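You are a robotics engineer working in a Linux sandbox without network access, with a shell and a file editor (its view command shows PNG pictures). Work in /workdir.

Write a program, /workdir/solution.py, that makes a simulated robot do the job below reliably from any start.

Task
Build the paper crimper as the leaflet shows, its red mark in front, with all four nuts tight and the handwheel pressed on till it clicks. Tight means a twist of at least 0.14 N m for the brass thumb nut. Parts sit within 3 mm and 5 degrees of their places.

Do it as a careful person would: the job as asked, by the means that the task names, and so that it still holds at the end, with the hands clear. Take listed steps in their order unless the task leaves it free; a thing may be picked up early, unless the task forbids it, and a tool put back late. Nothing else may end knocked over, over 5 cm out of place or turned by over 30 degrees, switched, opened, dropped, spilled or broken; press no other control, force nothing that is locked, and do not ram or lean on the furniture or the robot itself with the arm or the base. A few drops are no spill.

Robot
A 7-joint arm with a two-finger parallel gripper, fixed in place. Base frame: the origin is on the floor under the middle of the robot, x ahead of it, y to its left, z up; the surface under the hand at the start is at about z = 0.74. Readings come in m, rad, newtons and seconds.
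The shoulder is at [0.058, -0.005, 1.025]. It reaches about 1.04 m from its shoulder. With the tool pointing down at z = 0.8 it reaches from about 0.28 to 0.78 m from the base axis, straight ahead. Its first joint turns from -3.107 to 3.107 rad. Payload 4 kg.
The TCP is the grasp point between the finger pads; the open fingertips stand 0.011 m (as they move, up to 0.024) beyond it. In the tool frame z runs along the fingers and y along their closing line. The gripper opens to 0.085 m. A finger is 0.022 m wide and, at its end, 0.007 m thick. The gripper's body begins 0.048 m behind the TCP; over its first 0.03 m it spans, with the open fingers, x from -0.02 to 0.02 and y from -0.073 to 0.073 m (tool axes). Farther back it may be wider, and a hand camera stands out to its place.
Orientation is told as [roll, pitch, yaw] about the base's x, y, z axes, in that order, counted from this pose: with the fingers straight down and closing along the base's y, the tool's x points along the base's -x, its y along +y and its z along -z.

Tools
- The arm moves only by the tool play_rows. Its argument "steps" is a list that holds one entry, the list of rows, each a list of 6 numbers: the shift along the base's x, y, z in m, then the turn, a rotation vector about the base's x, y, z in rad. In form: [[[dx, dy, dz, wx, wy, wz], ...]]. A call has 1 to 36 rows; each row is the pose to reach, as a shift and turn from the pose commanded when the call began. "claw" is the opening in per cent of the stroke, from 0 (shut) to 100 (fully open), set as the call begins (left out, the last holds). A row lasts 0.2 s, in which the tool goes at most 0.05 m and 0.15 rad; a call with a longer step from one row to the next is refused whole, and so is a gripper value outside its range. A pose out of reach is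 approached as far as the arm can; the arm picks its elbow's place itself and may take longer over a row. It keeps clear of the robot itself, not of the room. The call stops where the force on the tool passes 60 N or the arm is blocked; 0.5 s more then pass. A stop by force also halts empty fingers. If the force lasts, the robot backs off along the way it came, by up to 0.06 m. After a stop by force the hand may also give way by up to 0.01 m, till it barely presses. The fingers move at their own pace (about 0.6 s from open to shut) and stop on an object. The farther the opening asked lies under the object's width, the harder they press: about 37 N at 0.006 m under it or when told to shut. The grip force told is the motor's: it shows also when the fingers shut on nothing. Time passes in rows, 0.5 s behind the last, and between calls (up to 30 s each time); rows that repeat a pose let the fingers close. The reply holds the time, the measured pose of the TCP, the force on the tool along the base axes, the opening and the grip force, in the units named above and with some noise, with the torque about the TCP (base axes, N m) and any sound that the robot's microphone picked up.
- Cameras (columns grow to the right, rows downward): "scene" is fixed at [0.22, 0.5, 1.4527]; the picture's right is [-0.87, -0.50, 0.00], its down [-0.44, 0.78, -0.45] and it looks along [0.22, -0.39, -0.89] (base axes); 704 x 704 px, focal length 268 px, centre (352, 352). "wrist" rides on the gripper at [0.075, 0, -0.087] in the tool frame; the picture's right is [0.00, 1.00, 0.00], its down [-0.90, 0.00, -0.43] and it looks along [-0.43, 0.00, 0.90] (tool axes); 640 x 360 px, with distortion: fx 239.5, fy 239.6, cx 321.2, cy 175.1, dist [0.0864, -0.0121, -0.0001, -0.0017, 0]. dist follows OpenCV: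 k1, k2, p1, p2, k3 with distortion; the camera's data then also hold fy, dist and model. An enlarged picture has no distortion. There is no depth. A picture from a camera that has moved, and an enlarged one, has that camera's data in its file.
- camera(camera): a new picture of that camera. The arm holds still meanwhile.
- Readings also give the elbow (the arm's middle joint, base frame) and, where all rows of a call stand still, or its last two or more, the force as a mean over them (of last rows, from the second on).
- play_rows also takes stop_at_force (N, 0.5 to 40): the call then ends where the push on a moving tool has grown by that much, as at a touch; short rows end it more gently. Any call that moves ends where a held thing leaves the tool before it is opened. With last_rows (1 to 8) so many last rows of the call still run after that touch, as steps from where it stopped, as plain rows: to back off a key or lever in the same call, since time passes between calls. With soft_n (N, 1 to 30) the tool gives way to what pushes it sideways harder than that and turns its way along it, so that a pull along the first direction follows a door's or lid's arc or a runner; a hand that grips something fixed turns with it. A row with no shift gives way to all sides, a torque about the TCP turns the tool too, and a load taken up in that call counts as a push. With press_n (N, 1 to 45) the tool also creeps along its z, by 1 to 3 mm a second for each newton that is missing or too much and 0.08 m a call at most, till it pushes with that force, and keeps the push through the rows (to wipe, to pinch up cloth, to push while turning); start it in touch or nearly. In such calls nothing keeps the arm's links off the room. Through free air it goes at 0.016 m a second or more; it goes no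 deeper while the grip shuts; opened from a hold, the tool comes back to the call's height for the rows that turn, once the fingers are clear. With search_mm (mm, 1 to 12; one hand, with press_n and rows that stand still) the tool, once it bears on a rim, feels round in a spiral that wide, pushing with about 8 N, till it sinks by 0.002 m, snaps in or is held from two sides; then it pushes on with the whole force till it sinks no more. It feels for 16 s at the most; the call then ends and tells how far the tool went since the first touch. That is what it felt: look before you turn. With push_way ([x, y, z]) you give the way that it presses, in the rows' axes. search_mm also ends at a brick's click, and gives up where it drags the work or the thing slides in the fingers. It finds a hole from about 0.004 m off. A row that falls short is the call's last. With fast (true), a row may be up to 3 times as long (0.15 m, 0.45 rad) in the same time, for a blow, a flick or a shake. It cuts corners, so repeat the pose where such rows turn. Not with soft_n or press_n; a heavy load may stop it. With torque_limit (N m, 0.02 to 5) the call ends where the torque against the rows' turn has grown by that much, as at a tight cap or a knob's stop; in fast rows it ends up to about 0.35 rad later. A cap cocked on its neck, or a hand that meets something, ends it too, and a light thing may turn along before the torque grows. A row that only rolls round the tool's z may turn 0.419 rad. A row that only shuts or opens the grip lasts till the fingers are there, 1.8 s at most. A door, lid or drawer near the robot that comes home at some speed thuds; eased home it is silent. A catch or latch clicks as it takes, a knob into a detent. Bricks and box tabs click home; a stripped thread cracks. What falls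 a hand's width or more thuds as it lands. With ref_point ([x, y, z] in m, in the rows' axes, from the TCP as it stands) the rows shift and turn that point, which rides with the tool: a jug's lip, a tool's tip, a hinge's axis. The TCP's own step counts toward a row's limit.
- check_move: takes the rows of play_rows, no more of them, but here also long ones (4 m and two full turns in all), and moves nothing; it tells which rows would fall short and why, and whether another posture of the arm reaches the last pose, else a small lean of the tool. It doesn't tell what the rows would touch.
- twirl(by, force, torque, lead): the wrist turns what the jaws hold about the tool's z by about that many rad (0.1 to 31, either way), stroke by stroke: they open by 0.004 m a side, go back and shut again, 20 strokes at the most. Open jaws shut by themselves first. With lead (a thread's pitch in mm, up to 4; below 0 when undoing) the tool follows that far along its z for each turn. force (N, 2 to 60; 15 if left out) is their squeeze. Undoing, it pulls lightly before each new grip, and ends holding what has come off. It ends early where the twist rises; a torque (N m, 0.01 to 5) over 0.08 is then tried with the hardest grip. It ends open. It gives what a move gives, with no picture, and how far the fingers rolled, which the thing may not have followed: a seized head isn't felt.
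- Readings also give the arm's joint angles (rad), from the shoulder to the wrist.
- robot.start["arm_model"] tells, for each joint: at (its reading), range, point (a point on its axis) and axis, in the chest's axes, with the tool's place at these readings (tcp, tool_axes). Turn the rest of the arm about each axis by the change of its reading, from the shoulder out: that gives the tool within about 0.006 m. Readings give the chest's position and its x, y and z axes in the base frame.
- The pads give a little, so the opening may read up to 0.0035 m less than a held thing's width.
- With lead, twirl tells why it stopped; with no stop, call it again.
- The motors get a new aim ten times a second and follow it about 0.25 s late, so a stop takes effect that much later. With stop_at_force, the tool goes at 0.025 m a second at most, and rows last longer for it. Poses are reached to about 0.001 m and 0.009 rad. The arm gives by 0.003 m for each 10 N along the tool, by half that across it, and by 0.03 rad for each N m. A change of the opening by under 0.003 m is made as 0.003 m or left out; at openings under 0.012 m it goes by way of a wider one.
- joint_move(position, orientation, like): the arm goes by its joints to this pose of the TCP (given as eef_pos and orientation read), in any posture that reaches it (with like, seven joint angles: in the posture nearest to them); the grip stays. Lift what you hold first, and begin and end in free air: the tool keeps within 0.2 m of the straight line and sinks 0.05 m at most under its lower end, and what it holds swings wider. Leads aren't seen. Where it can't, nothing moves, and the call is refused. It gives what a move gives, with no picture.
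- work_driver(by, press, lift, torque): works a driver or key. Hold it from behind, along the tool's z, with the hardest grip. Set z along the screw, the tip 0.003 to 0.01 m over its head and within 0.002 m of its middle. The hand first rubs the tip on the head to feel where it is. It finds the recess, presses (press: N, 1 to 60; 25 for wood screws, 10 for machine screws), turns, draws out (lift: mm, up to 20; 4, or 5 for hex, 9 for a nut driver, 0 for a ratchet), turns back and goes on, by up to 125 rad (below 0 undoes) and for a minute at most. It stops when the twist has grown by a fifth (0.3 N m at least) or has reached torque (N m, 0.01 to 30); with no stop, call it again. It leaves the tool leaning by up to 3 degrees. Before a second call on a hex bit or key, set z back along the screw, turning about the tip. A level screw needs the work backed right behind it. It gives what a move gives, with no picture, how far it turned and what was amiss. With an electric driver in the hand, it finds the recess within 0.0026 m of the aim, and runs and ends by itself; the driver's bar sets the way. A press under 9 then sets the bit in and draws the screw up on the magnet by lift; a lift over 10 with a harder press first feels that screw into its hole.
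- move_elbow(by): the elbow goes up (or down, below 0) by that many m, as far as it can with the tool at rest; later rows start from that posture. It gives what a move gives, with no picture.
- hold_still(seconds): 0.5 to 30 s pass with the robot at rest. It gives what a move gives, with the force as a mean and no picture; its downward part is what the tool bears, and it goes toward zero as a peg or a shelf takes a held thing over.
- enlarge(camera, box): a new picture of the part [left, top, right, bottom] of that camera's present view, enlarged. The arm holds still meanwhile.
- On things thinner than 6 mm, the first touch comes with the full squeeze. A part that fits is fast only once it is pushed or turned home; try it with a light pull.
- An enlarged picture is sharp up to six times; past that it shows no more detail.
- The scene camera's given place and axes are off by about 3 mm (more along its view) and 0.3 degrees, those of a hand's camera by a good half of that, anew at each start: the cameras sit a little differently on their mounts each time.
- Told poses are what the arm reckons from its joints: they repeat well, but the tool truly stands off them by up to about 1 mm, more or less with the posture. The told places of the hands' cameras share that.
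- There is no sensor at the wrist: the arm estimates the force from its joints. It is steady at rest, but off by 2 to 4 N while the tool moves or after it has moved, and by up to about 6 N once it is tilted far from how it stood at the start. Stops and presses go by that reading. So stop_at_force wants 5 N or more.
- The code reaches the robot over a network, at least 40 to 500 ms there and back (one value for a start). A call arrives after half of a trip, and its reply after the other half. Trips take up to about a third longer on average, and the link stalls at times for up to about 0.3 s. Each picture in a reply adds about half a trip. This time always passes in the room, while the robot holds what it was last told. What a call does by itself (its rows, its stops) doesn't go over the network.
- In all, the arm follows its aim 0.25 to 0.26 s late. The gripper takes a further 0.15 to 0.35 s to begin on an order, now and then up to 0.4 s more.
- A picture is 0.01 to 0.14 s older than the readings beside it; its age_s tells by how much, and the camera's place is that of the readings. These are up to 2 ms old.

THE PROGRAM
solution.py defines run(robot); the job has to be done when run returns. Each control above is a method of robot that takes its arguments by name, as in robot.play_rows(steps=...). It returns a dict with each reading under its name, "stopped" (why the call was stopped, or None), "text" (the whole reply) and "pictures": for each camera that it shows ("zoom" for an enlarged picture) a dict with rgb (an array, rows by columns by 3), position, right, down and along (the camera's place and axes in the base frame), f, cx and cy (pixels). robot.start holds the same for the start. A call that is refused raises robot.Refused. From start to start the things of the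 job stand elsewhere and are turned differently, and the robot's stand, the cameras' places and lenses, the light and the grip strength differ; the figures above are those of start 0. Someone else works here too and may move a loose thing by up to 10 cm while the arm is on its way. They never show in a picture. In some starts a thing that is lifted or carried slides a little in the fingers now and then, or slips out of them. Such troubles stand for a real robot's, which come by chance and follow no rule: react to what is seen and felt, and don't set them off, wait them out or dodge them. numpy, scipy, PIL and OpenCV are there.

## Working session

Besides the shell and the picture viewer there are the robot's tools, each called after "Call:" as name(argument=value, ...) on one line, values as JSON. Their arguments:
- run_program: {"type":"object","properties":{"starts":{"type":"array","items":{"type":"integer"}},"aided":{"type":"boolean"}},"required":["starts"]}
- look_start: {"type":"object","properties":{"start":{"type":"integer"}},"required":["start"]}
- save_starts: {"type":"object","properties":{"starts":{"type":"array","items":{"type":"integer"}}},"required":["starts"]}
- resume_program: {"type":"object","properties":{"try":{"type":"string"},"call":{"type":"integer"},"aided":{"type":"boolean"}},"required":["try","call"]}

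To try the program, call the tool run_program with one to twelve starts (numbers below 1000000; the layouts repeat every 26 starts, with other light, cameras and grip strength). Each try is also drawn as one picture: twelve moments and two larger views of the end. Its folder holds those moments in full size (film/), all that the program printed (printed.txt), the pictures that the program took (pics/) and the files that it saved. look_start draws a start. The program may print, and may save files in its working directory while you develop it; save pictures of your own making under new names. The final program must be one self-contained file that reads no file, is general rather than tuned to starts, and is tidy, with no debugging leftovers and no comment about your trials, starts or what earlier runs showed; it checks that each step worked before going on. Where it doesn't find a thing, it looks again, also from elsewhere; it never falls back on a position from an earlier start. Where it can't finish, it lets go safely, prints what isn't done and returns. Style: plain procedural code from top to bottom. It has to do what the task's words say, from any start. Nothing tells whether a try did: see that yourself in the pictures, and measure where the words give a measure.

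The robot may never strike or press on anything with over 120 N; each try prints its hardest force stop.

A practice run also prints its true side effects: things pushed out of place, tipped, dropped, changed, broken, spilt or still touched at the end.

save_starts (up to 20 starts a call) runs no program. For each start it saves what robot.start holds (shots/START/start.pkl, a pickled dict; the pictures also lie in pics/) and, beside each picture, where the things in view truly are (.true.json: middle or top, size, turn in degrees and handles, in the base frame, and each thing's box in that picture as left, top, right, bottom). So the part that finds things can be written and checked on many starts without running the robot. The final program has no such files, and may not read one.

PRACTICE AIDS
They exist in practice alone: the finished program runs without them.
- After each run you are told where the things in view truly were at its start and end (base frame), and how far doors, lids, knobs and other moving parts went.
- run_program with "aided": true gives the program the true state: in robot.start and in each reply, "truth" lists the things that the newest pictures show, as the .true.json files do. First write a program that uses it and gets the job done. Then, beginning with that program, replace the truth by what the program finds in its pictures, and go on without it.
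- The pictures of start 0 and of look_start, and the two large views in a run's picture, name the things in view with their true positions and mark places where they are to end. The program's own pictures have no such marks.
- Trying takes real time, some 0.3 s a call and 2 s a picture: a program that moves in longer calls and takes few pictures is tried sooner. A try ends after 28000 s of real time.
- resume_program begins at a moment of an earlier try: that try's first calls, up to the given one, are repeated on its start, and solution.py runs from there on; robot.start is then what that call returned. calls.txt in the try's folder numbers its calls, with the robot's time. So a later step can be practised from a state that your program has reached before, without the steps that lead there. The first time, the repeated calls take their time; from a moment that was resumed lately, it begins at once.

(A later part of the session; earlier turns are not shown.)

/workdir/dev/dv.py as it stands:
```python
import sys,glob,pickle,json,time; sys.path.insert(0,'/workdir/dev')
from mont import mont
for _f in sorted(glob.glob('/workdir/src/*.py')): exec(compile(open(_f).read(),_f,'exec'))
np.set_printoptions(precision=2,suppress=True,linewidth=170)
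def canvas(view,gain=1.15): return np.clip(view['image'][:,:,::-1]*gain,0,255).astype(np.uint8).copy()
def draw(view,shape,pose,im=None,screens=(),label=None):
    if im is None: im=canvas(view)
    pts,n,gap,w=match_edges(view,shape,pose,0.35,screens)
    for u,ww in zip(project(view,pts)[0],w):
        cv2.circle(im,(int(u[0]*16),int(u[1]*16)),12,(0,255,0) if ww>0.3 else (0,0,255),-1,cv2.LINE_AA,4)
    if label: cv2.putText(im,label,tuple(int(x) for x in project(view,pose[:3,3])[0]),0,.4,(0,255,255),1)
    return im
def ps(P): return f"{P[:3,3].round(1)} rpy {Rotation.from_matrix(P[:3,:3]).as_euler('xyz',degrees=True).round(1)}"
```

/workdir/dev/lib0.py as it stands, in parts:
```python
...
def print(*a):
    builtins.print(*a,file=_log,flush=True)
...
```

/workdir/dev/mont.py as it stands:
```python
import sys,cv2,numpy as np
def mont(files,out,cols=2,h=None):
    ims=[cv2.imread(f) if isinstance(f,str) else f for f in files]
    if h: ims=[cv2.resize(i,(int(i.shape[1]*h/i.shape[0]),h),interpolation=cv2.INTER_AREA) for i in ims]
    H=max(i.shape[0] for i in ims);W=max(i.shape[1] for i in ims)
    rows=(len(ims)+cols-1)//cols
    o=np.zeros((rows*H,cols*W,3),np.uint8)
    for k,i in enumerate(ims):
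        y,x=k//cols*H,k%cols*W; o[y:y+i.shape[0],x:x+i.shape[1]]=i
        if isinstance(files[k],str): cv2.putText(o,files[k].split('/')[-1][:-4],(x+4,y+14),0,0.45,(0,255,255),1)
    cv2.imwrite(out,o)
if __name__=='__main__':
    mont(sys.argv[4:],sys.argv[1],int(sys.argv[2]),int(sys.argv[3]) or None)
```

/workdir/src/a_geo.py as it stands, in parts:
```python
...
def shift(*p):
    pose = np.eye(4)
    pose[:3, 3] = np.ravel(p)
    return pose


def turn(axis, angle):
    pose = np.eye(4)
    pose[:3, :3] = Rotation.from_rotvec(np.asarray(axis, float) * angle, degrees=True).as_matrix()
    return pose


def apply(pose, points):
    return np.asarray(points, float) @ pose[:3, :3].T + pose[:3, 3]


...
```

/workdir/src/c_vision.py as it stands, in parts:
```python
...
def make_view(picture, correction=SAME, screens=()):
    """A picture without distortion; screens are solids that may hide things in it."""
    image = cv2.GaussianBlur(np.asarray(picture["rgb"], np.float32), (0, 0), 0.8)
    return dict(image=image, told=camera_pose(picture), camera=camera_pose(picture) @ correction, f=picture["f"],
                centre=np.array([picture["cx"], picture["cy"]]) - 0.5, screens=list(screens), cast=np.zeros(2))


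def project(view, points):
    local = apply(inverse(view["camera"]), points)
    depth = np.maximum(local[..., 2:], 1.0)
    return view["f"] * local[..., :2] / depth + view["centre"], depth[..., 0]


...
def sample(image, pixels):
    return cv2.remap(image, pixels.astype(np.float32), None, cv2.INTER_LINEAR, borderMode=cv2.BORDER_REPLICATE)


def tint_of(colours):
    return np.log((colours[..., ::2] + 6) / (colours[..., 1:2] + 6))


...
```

View /tmp/a.png

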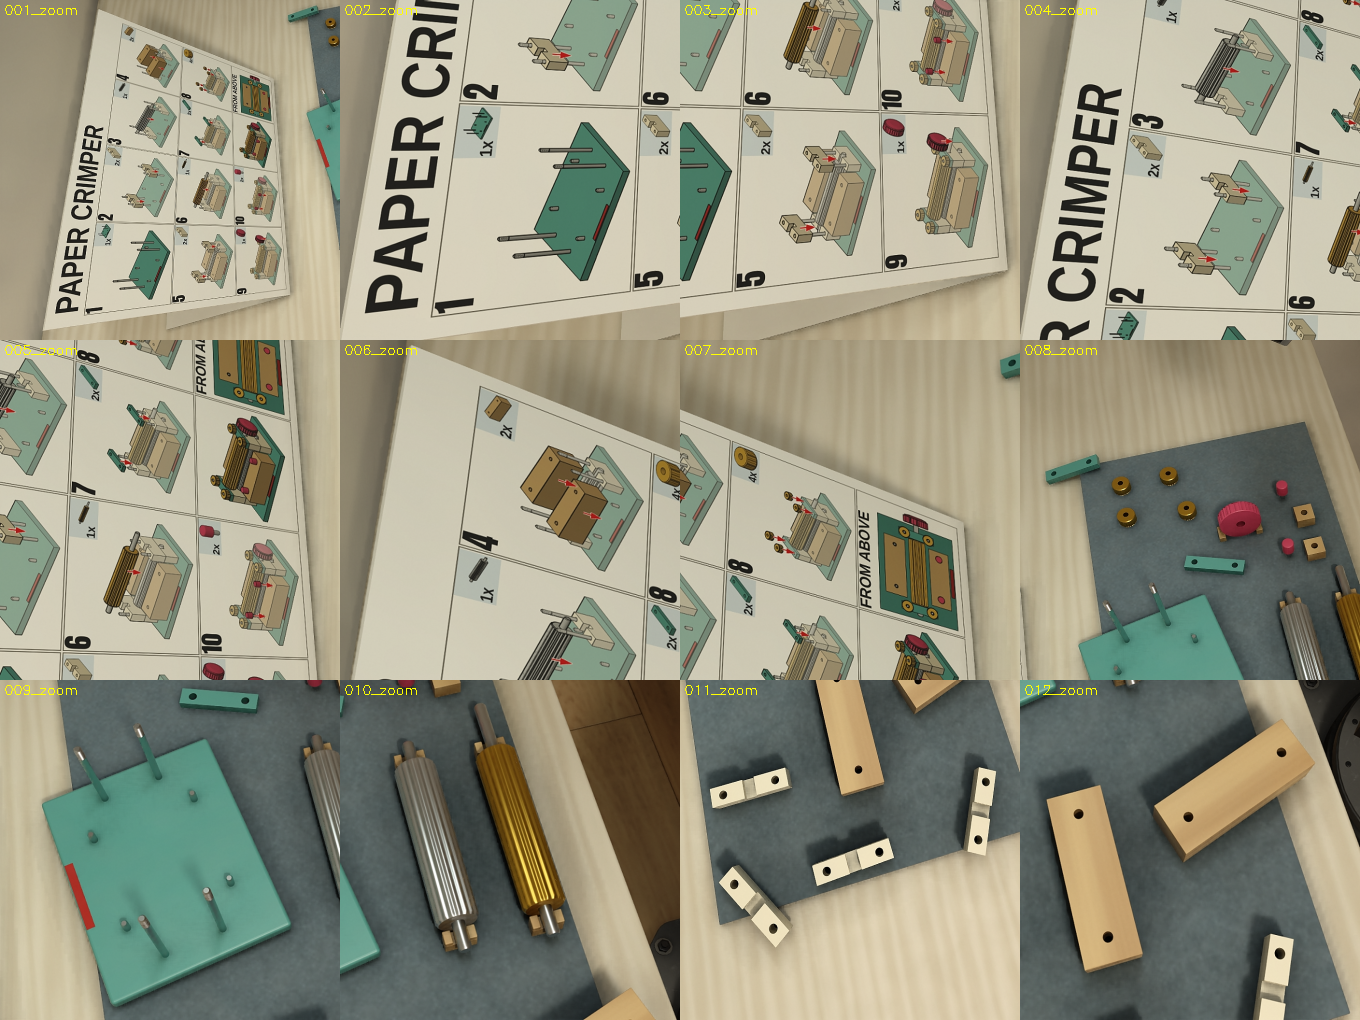

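View /tmp/b.png

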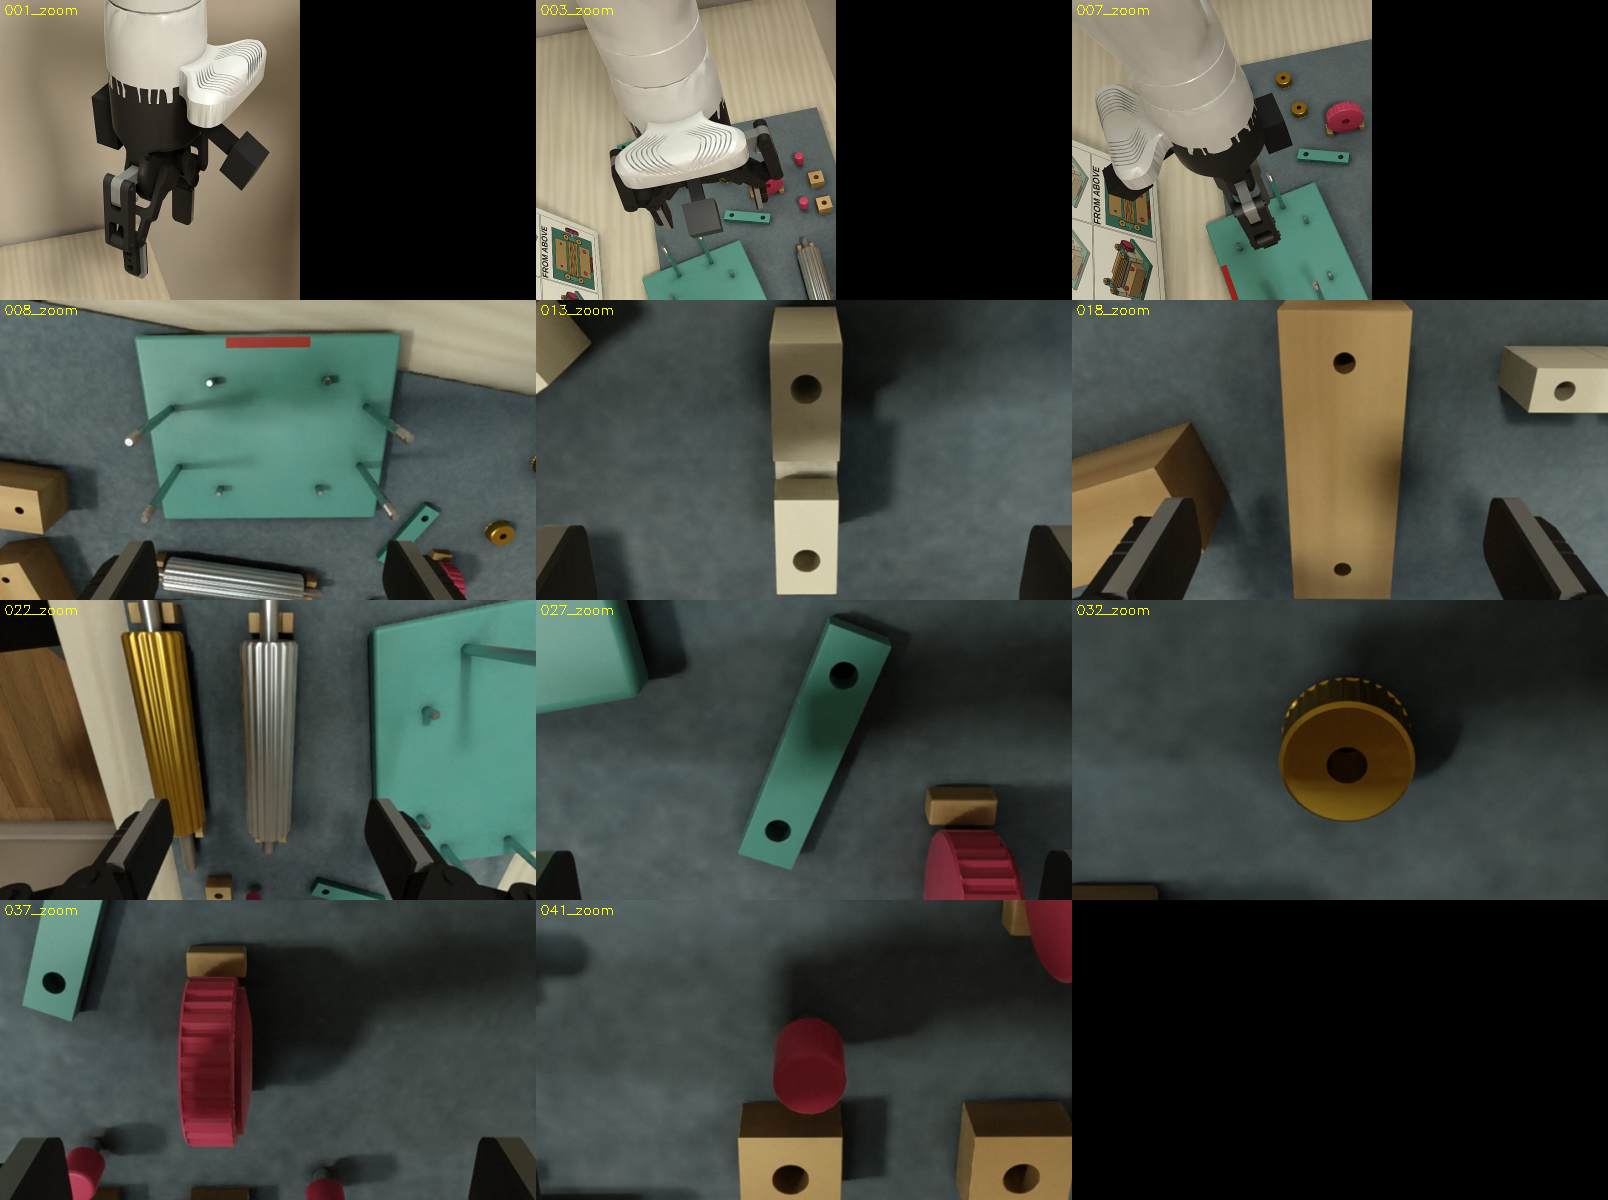

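```bash
cd /workdir && cut -c1-210 runs/005_start0/log.txt | head -60; python3 - <<'E'
import pickle
st=pickle.load(open('shots/3/start.pkl','rb'))
print(st.keys()); print(st['arm_model']); print({k:v for k,v in st['pictures']['wrist'].items() if k!='rgb'})
E
```

```text
move [0.48 0.3  1.  ] t=2.0 p=[0.4801, 0.3001, 0.9998] o=[-0.004, -0.002, -0.789] F=[-1.1, -0.8, 0.1] M=[0.2, -0.36, 0.1] w=0.0851 g=0.1 q=[0.239, 0.628, -0.703, 1.276, 0.4, 1.379, 1.431] stop=None pics=[]
     ["joints allow a turn about the tool's z of: [5.585, -2.094]"]
move [0.4761 0.3598 0.9466] t=3.3 p=[0.4759, 0.3596, 0.9471] o=[0.002, -0.003, -0.609] F=[-0.2, -0.3, 0.5] M=[0.15, -0.05, -0.02] w=0.0851 g=0.0 q=[0.358, 0.749, -0.705, 1.25, 0.478, 1.304, 1.484] stop=None pic
     ["joints allow a turn about the tool's z of: [5.411, -1.92]"]
zoom [132, 68, 510, 280] (358, 640, 3) 411.4 319.2 180.9 ['stopped', 'text', '1.72 times; it has an f, cx and cy of its own', 'pictures']
move [0.5335 0.3196 0.9495] t=5.0 p=[0.533, 0.3195, 0.9499] o=[0.007, 0.443, -0.606] F=[-1.1, -1.0, 1.0] M=[0.19, -0.27, -0.21] w=0.0851 g=0.0 q=[0.108, 0.998, -0.833, 0.89, 0.244, 1.576, 1.829] stop=None pics=
     ["joints allow a turn about the tool's z of: [5.411, -1.396]"]
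zoom [131, 70, 509, 282] (358, 640, 3) 411.4 320.7 177.6 ['stopped', 'text', '1.72 times; it has an f, cx and cy of its own', 'pictures']
move [0.5028 0.3768 0.9466] t=7.1 p=[0.5034, 0.3772, 0.9462] o=[0.004, -0.005, -1.403] F=[0.3, -0.2, -0.2] M=[0.08, -0.12, -0.02] w=0.0851 g=0.1 q=[0.483, 0.777, -0.482, 1.103, 0.347, 1.337, 0.815] stop=None pi
     ["joints allow a turn about the tool's z of: [4.363, -2.618]"]
zoom [130, 68, 509, 281] (358, 640, 3) 409.5 321.5 180.1 ['stopped', 'text', '1.71 times; it has an f, cx and cy of its own', 'pictures']
move [0.5338 0.3699 0.9466] t=9.1 p=[0.5332, 0.3699, 0.9462] o=[-0.007, 0.0, -2.18] F=[-0.9, 0.1, 0.5] M=[-0.01, -0.03, 0.03] w=0.0851 g=0.1 q=[0.527, 0.799, -0.3, 1.009, 0.211, 1.363, 0.176] stop=None pics=[]
     ["joints allow a turn about the tool's z of: [3.665, -3.142]"]
zoom [132, 68, 512, 281] (358, 640, 3) 409.5 317.7 180.1 ['stopped', 'text', '1.71 times; it has an f, cx and cy of its own', 'pictures']
move [0.4936 0.3125 0.9495] t=10.8 p=[0.4938, 0.3127, 0.9496] o=[0.005, 0.442, -2.175] F=[-2.4, 0.3, -1.0] M=[0.24, -0.42, -0.23] w=0.0851 g=0.1 q=[0.138, 0.443, -0.529, 1.801, 0.115, 0.538, 0.304] stop=None pi
     ["joints allow a turn about the tool's z of: [4.363, -3.665]"]
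zoom [131, 69, 509, 282] (358, 640, 3) 409.5 320.7 178.5 ['stopped', 'text', '1.71 times; it has an f, cx and cy of its own', 'pictures']
move [0.5508 0.3432 0.9466] t=12.9 p=[0.551, 0.3432, 0.9469] o=[0.0, -0.003, -2.969] F=[0.7, -0.6, -0.1] M=[0.24, 0.07, 0.1] w=0.0851 g=0.0 q=[0.543, 0.78, -0.145, 1.018, 0.103, 1.354, -0.496] stop=None pics=[]
     ["joints allow a turn about the tool's z of: [2.967, -4.014]"]
zoom [132, 68, 510, 281] (358, 640, 3) 409.5 319.2 180.1 ['stopped', 'text', '1.71 times; it has an f, cx and cy of its own', 'pictures']
move [0.5439 0.3122 0.9466] t=15.0 p=[0.5438, 0.3117, 0.9472] o=[0.0, 0.0, 2.531] F=[-0.9, -0.5, 0.8] M=[0.17, 0.06, -0.01] w=0.0851 g=0.1 q=[0.588, 0.707, 0.037, 1.148, -0.024, 1.286, -1.164] stop=None pics=[]
     ["joints allow a turn about the tool's z of: [2.269, -4.712]"]
zoom [131, 68, 509, 281] (358, 640, 3) 409.5 320.7 180.1 ['stopped', 'text', '1.71 times; it has an f, cx and cy of its own', 'pictures']
move [0.576  0.2898 0.9306] t=16.3 p=[0.5754, 0.2904, 0.9294] o=[-0.007, -0.26, 2.534] F=[-0.7, -0.9, 0.9] M=[0.12, -0.3, -0.04] w=0.0851 g=0.0 q=[0.375, 0.873, -0.049, 0.916, -0.187, 1.489, -0.99] stop=None pi
     ["joints allow a turn about the tool's z of: [2.269, -4.538]"]
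zoom [131, 68, 512, 282] (358, 640, 3) 407.7 318.4 179.3 ['stopped', 'text', '1.70 times; it has an f, cx and cy of its own', 'pictures']
move [0.5172 0.2952 0.9466] t=18.5 p=[0.5175, 0.2945, 0.9468] o=[0.0, 0.0, 1.738] F=[-1.3, -0.4, -0.1] M=[0.21, -0.26, -0.03] w=0.0851 g=0.0 q=[0.695, 0.634, 0.225, 1.295, -0.14, 1.229, -1.868] stop=None pics=[
     ["joints allow a turn about the tool's z of: [1.745, -5.585]"]
zoom [132, 69, 510, 281] (358, 640, 3) 411.4 319.2 179.3 ['stopped', 'text', '1.72 times; it has an f, cx and cy of its own', 'pictures']
move [0.5175 0.2945 0.93  ] t=19.4 p=[0.5182, 0.2942, 0.9309] o=[0.0, 0.0, 1.742] F=[-0.7, 0.3, -0.1] M=[0.07, -0.2, -0.02] w=0.0851 g=0.2 q=[0.691, 0.651, 0.222, 1.319, -0.145, 1.189, -1.861] stop=None pics=[]
     ["joints allow a turn about the tool's z of: [1.745, -5.585]"]
move [0.4124 0.3818 0.93  ] t=26.0 p=[0.4122, 0.3823, 0.9293] o=[0.009, -0.524, -0.79] F=[-1.2, 0.9, -1.7] M=[-0.05, -0.26, 0.07] w=0.0851 g=0.1 q=[0.845, 0.757, -0.492, 1.358, 0.803, 1.44, 0.841] stop=None pic
     ["joints allow a turn about the tool's z of: [5.236, -2.443]"]
move [0.4124 0.3818 0.8963] t=26.8 p=[0.4126, 0.3821, 0.8965] o=[0.0, -0.524, -0.784] F=[-1.2, 0.7, -1.2] M=[-0.09, -0.27, 0.13] w=0.0851 g=0.0 q=[0.85, 0.799, -0.478, 1.389, 0.82, 1.386, 0.806] stop=None pics=
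     ["joints allow a turn about the tool's z of: [5.236, -2.443]"]
zoom [265, 143, 375, 205] (358, 640, 3) 1387.2 326.3 185.5 ['stopped', 'text', '5.79 times; it has an f, cx and cy of its own', 'pictures']
move [0.4126 0.3821 0.93  ] t=27.7 p=[0.4123, 0.3817, 0.9305] o=[0.0, -0.52, -0.782] F=[-0.8, 1.0, -1.8] M=[-0.08, -0.17, -0.1] w=0.0851 g=0.0 q=[0.843, 0.756, -0.49, 1.353, 0.796, 1.443, 0.857] stop=None pics=
     ["joints allow a turn about the tool's z of: [5.236, -2.443]"]
move [0.4158 0.3572 0.93  ] t=29.0 p=[0.4162, 0.3565, 0.9297] o=[0.0, -0.265, -0.783] F=[-0.3, 0.2, -1.6] M=[-0.07, -0.1, -0.01] w=0.0851 g=0.1 q=[0.597, 0.667, -0.599, 1.456, 0.641, 1.272, 1.009] stop=None pic
     ["joints allow a turn about the tool's z of: [5.411, -2.269]"]
move [0.4158 0.3572 0.8706] t=29.9 p=[0.4157, 0.3585, 0.8701] o=[-0.004, -0.267, -0.785] F=[-0.4, 1.3, -0.4] M=[-0.11, -0.17, -0.04] w=0.0851 g=0.0 q=[0.621, 0.745, -0.559, 1.525, 0.695, 1.148, 0.932] stop=None
     ["joints allow a turn about the tool's z of: [5.411, -2.443]"]
zoom [262, 142, 378, 208] (358, 640, 3) 1303.7 326.0 179.5 ['stopped', 'text', '5.44 times; it has an f, cx and cy of its own', 'pictures']
move [0.4157 0.3585 0.93  ] t=31.0 p=[0.4151, 0.3583, 0.9307] o=[-0.003, -0.266, -0.785] F=[-2.0, 0.3, -0.1] M=[-0.01, -0.25, 0.03] w=0.0851 g=0.1 q=[0.604, 0.668, -0.592, 1.449, 0.634, 1.278, 1.012] stop=None 
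     ["joints allow a turn about the tool's z of: [5.411, -2.269]"]
move [0.1963 0.5627 0.93  ] t=33.2 p=[0.1963, 0.5625, 0.9296] o=[0.0, -0.434, -0.79] F=[-1.2, 1.1, -0.6] M=[-0.04, -0.29, 0.0] w=0.0851 g=0.0 q=[1.342, 1.018, -0.506, 0.757, 0.698, 1.782, 0.675] stop=None pics=
     ["joints allow a turn about the tool's z of: [4.014, -2.443]"]
move [0.1963 0.5627 0.8376] t=34.4 p=[0.1971, 0.5624, 0.8379] o=[0.0, -0.437, -0.782] F=[-2.0, 0.5, -0.5] M=[-0.01, -0.29, 0.11] w=0.0851 g=0.1 q=[1.328, 1.098, -0.485, 0.894, 0.71, 1.595, 0.597] stop=None pics
     ["joints allow a turn about the tool's z of: [4.363, -2.618]"]
zoom [219, 117, 421, 230] (358, 640, 3) 763.6 322.9 184.1 ['stopped', 'text', '3.19 times; it has an f, cx and cy of its own', 'pictures']
move [0.1971 0.5624 0.93  ] t=35.9 p=[0.1967, 0.5623, 0.9302] o=[0.0, -0.433, -0.782] F=[-0.1, 1.1, -1.7] M=[-0.15, -0.1, -0.04] w=0.0851 g=0.0 q=[1.347, 1.009, -0.487, 0.768, 0.684, 1.772, 0.688] stop=None pic
     ["joints allow a turn about the tool's z of: [4.014, -2.443]"]
move [0.2297 0.5542 0.93  ] t=38.2 p=[0.2299, 0.5542, 0.9301] o=[-0.004, -0.178, -1.745] F=[-0.7, -0.5, 0.0] M=[0.12, -0.18, -0.07] w=0.0851 g=0.0 q=[1.107, 0.93, -0.485, 0.859, 0.37, 1.6, -0.075] stop=None pic
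     ["joints allow a turn about the tool's z of: [3.316, -3.316]"]
move [0.2297 0.5542 0.846 ] t=39.4 p=[0.2299, 0.5542, 0.8446] o=[0.003, -0.178, -1.745] F=[-0.1, -0.4, 1.2] M=[0.16, -0.16, 0.11] w=0.0851 g=0.1 q=[1.1, 1.004, -0.459, 0.993, 0.393, 1.403, -0.105] stop=None pic
     ["joints allow a turn about the tool's z of: [3.491, -3.491]"]
zoom [219, 118, 422, 232] (358, 640, 3) 756.6 321.4 179.3 ['stopped', 'text', '3.16 times; it has an f, cx and cy of its own', 'pictures']
move [0.2299 0.5542 0.93  ] t=40.7 p=[0.2292, 0.5538, 0.9309] o=[0.002, -0.175, -1.745] F=[-1.0, -1.5, 0.2] M=[0.24, -0.18, -0.08] w=0.0851 g=0.0 q=[1.114, 0.923, -0.468, 0.867, 0.361, 1.593, -0.072] stop=None 
     ["joints allow a turn about the tool's z of: [3.316, -3.316]"]
move [0.2306 0.5381 0.93  ] t=42.3 p=[0.231, 0.5387, 0.9296] o=[-0.002, 0.0, -2.309] F=[0.2, 0.9, 0.0] M=[0.04, 0.1, -0.17] w=0.0851 g=0.0 q=[1.056, 0.735, -0.401, 1.216, 0.281, 1.243, -0.621] stop=None pics=[]
dict_keys(['stopped', 'text', 'clock', 'eef_pos', 'orientation', 'ft_force', 'moment', 'gripper_width', 'grasp_force', 'joint angles', 'elbow', 'chest position', 'chest axes', 'pictures', 'arm_model'])
{'at': [0.82519, 0.38991, -0.0857, 1.40429, 0.03368, 1.34722, 2.22861], 'range': [[-3.05433, 3.05433], [-2.19911, 2.19911], [-3.05433, 3.05433], [0.03491, 2.53073], [-3.05433, 3.05433], [-2.04204, 2.04204], [-3.05433, 3.05433]], 'point': [[0.06, 0.0, -0.1284], [0.0639, -0.0036, 0.0], [0.1229, 0.0508, 0.1946], [0.1721, 0.1134, 0.3894], [0.2916, 0.2781, 0.3437], [0.3547, 0.3599, 0.3204], [0.3548, 0.3602, 0.153]], 'axis': [[0.0, 0.0, 1.0], [-0.7347, 0.6784, 0.0], [-0.2578, -0.2792, -0.925], [-0.7857, 0.6178, 0.0325], [-0.5973, -0.7712, 0.2201], [-0.7907, 0.6123, -0.0003], [-0.0012, -0.0011, 1.0]], 'slides': [False, False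, False, False, False, False, False], 'tcp': [0.355, 0.3604, 0.0109], 'tool_axes': [[-1.0, 0.0011, -0.0012], [0.0011, 1.0, 0.0011], [0.0012, 0.0011, -1.0]]}
{'position': array([0.2792, 0.3604, 1.1231]), 'right': array([0.0017, 1.    , 0.001 ]), 'down': array([ 0.9024, -0.002 ,  0.4311]), 'along': array([ 4.311e-01,  1.000e-04, -9.024e-01]), 'f': 239.5, 'cx': 321.2, 'cy': 175.1, 'fy': 239.6, 'dist': array([ 0.0864, -0.0121, -0.0001, -0.0017,  0.    ]), 'model': 'radial', 'age_s': 0.041}
```

```bash
cd /workdir && cat shots/4/pics/000_scene.true.json | head -c 2500; cat > /tmp/t2.py <<'E'
exec(open('dev/dv.py').read())
for s in range(13):
    st=pickle.load(open(f'shots/{s}/start.pkl','rb')); v=make_view(st['pictures']['scene'])
    tr=json.load(open(glob.glob(f'shots/{s}/pics/*scene.true.json')[0]))
    tr=tr if isinstance(tr,list) else tr.get('things',tr)
    if s==0: print(tr[0])
    print(s,'mean',tint_of(v['image'].mean((0,1))),'med',np.median(tint_of(v['image']).reshape(-1,2),0),v['camera'][:3,3],v['f'],st['eef_pos'],st['pictures']['wrist']['f'])
E
python3 /tmp/t2.py
```

```text
{"time_s": 0.0, "things": [{"name": "crimper base", "centre": [0.452, 0.431, 0.798], "size": [0.19, 0.15, 0.1], "yaw": -45.0, "tilt": 0, "foot_top_z": [0.748, 0.848], "box": [281, 335, 353, 422]}, {"name": "bearing block", "centre": [0.261, 0.59, 0.764], "size": [0.016, 0.07, 0.032], "yaw": -77.0, "tilt": 0, "foot_top_z": [0.748, 0.78], "box": [333, 466, 366, 484]}, {"name": "bearing block", "centre": [0.194, 0.4, 0.764], "size": [0.016, 0.07, 0.032], "yaw": 94.0, "tilt": 0, "foot_top_z": [0.748, 0.78], "box": [396, 405, 428, 426]}, {"name": "bearing block", "centre": [0.206, 0.71, 0.748], "size": [0.016, 0.07, 0.032], "yaw": 12.0, "tilt": 90, "foot_top_z": [0.74, 0.756], "box": [325, 529,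 363, 563]}, {"name": "bearing block", "centre": [0.165, 0.545, 0.764], "size": [0.016, 0.07, 0.032], "yaw": 62.0, "tilt": 0, "foot_top_z": [0.748, 0.78], "box": [385, 461, 412, 495]}, {"name": "silver fluted roller", "centre": [0.363, 0.342, 0.765], "size": [0.031, 0.031, 0.176], "yaw": 45.0, "tilt": 90, "foot_top_z": [0.746, 0.784], "box": [349, 338, 375, 397]}, {"name": "gold fluted roller", "centre": [0.323, 0.292, 0.765], "size": [0.031, 0.031, 0.2], "yaw": 45.0, "tilt": 90, "foot_top_z": [0.746, 0.784], "box": [370, 327, 399, 392]}, {"name": "feed table", "centre": [0.329, 0.661, 0.768], "size": [0.116, 0.04, 0.041], "yaw": 112.0, "tilt": 0, "foot_top_z": [0.748, 0.789], "box": [289, 458, 320, 522]}, {"name": "paper guide peg", "centre": [0.733, 0.369, 0.747], "size": [0.014, 0.014, 0.026], "yaw": -41.0, "tilt": 91, "foot_top_z": [0.737, 0.757], "box": [242, 318, 252, 324]}, {"name": "bearing cap", "centre": [0.526, 0.307, 0.752], "size": [0.016, 0.07, 0.008], "yaw": 100.0, "tilt": 0, "foot_top_z": [0.748, 0.756], "box": [305, 328, 329, 340]}, {"name": "feed table", "centre": [0.129, 0.497, 0.768], "size": [0.116, 0.04, 0.041], "yaw": 136.0, "tilt": 0, "foot_top_z": [0.748, 0.789], "box": [402, 436, 443, 497]}, {"name": "paper guide peg", "centre": [0.725, 0.262, 0.761], "size": [0.014, 0.014, 0.026], "yaw": -137.0, "tilt": 0, "foot_top_z": [0.748, 0.774], "box": [266, 290, 272, 298]}, {"name": "bearing cap", "centre": [0.479, 0.123, 0.752], "size": [0.016, 0.07, 0.008], "yaw": -171.0, "tilt": 0, "foot_top_z": [0.748, 0.756], "box": [355, 286, 367, 305]}, {"name": "brass thumb nut", "centre": [0.657, 0.282, 0.753], "size": [0.022, 0.021, 0.011], "yaw": -45.0, "tilt": 0, "foot_top_z": [0.748, 0.759], "box": [280, 306, 288, 314]}, {"name": "brass thumb nut", "centre":{'name':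 'crimper base', 'centre': [0.51, 0.336, 0.798], 'size': [0.19, 0.15, 0.1], 'yaw': 145.0, 'tilt': 0, 'foot_top_z': [0.748, 0.848], 'box': [257, 333, 331, 416]}
0 mean [ 0.1 -0.2] med [ 0.08 -0.18] [ 220.   500.  1452.7] 267.7 [0.4728, 0.0959, 1.0956] 239.5
1 mean [ 0.05 -0.12] med [ 0.04 -0.11] [ 400.   650.  1452.7] 301.3 [0.1041, 0.4476, 1.0347] 239.5
2 mean [ 0.11 -0.13] med [ 0.1  -0.12] [  50.   500.  1452.7] 297.6 [-0.0135, 0.3763, 1.0837] 239.5
3 mean [ 0.05 -0.12] med [ 0.04 -0.11] [  50.   500.  1292.7] 242.3 [0.3549, 0.3605, 1.0356] 239.5
4 mean [ 0.05 -0.14] med [ 0.04 -0.12] [ 220.   650.  1452.7] 287.5 [0.4034, 0.2655, 1.098] 239.5
5 mean [ 0.05 -0.11] med [ 0.04 -0.1 ] [ 220.   650.  1292.6] 235.9 [0.4193, 0.1428, 1.0854] 239.5
6 mean [ 0.11 -0.15] med [ 0.08 -0.13] [ 400.   500.  1452.6] 244.9 [0.413, 0.1084, 1.0982] 239.5
7 mean [ 0.05 -0.09] med [ 0.04 -0.08] [ 400.   650.  1292.7] 261.4 [0.2786, 0.3479, 0.9959] 239.5
8 mean [ 0.1  -0.19] med [ 0.09 -0.18] [ 400.   650.  1292.7] 235.9 [0.4336, 0.1537, 1.0774] 239.5
9 mean [ 0.09 -0.16] med [ 0.09 -0.15] [  50.   500.  1292.7] 249.9 [0.4911, -0.1044, 1.0568] 239.5
10 mean [ 0.09 -0.16] med [ 0.07 -0.14] [ 400.   500.  1452.7] 265.1 [0.3157, 0.3658, 1.0548] 239.5
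11 mean [ 0.07 -0.14] med [ 0.05 -0.13] [ 400.   500.  1452.7] 235.9 [0.521, 0.1544, 1.0873] 239.5
12 mean [ 0.1  -0.19] med [ 0.09 -0.18] [  50.   650.  1452.7] 287.8 [0.4488, 0.099, 1.0333] 239.5
```

```bash
cd /workdir && cat > /tmp/t2.py <<'E'
exec(open('dev/dv.py').read())
for s in range(13):
    st=pickle.load(open(f'shots/{s}/start.pkl','rb')); v=make_view(st['pictures']['scene'])
    tr=json.load(open(glob.glob(f'shots/{s}/pics/*scene.true.json')[0]))['things']
    b=[t for t in tr if t['name']=='crimper base']
    if not b: print(s,'no base'); continue
    B=shift(1000*b[0]['centre'][0],1000*b[0]['centre'][1],762)@turn(Z,b[0]['yaw'])
    g=np.array([(x,y,0) for x in range(-60,61,10) for y in range(-50,51,10)])
    c=sample(v['image'],project(v,apply(B,g))[0][None])[0]
    M=shift(B[0,3],B[1,3],748)@turn(Z,-45)@shift(0,-60,0)
    g=np.array([(x,y,0) for x in list(range(-320,-150,10))+list(range(150,320,10)) for y in range(-100,101,10)])
    m=sample(v['image'],project(v,apply(M,g))[0][None])[0]
    w=st['pictures']['wrist']['rgb'].astype(np.float32)
    print(s,'base',np.median(tint_of(c),0),np.median(c,0),'mat',np.median(tint_of(m),0),np.median(m,0),'all',np.median(tint_of(v['image']).reshape(-1,2),0),np.median(v['image']))
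E
python3 /tmp/t2.py; python3 dev/mont.py /tmp/a.png 4 380 shots/{1,2,3,4,5,6,7,8,9,10,11,12}/pics/000_scene.png
```

```text
0 base [-0.46 -0.12] [ 93.03 152.17 134.6 ] mat [-0.1  -0.02] [84.78 92.4  89.73] all [ 0.08 -0.18] 122.91393
1 base [-0.33 -0.04] [146.11 205.52 198.5 ] mat [-0.14  0.05] [ 95.98 110.2  115.25] all [ 0.04 -0.11] 132.13608
2 base [-0.44 -0.04] [ 91.53 146.74 140.89] mat [-0.08  0.06] [86.18 92.13 98.63] all [ 0.1  -0.12] 117.73373
3 base [-0.53 -0.06] [ 75.37 131.75 123.83] mat [-0.13  0.05] [75.09 83.31 87.02] all [ 0.04 -0.11] 124.66468
4 base [-0.45 -0.06] [ 95.99 154.08 145.14] mat [-0.14  0.04] [80.24 91.26 95.06] all [ 0.04 -0.12] 114.28766
5 base [-0.51 -0.04] [ 88.67 151.95 145.23] mat [-0.12  0.06] [ 89.78 100.6  106.78] all [ 0.04 -0.1 ] 128.87442
6 base [-0.31 -0.04] [105.88 146.55 141.13] mat [-0.09  0.05] [71.73 78.41 81.87] all [ 0.08 -0.13] 106.86548
7 base [-0.42 -0.02] [ 93.42 143.79 141.16] mat [-0.12  0.08] [71.66 78.6  85.26] all [ 0.04 -0.08] 122.533264
8 base [-0.36 -0.11] [106.94 156.16 139.71] mat [-0.09 -0.02] [85.81 92.85 90.57] all [ 0.09 -0.18] 120.88483
9 base [-0.47 -0.1 ] [ 94.63 155.6  140.1 ] mat [-0.08 -0.  ] [ 96.48 104.63 103.9 ] all [ 0.09 -0.15] 130.15672
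10 base [-0.35 -0.05] [145.48 208.88 198.12] mat [-0.11  0.04] [108.38 119.21 124.4 ] all [ 0.07 -0.14] 142.1363
11 base [-0.35 -0.04] [119.29 170.9  164.77] mat [-0.13  0.05] [80.64 91.58 96.76] all [ 0.05 -0.13] 111.29905
12 base [-0.46 -0.12] [ 88.63 144.91 127.15] mat [-0.07 -0.03] [88.85 93.62 90.47] all [ 0.09 -0.18] 125.97492
```

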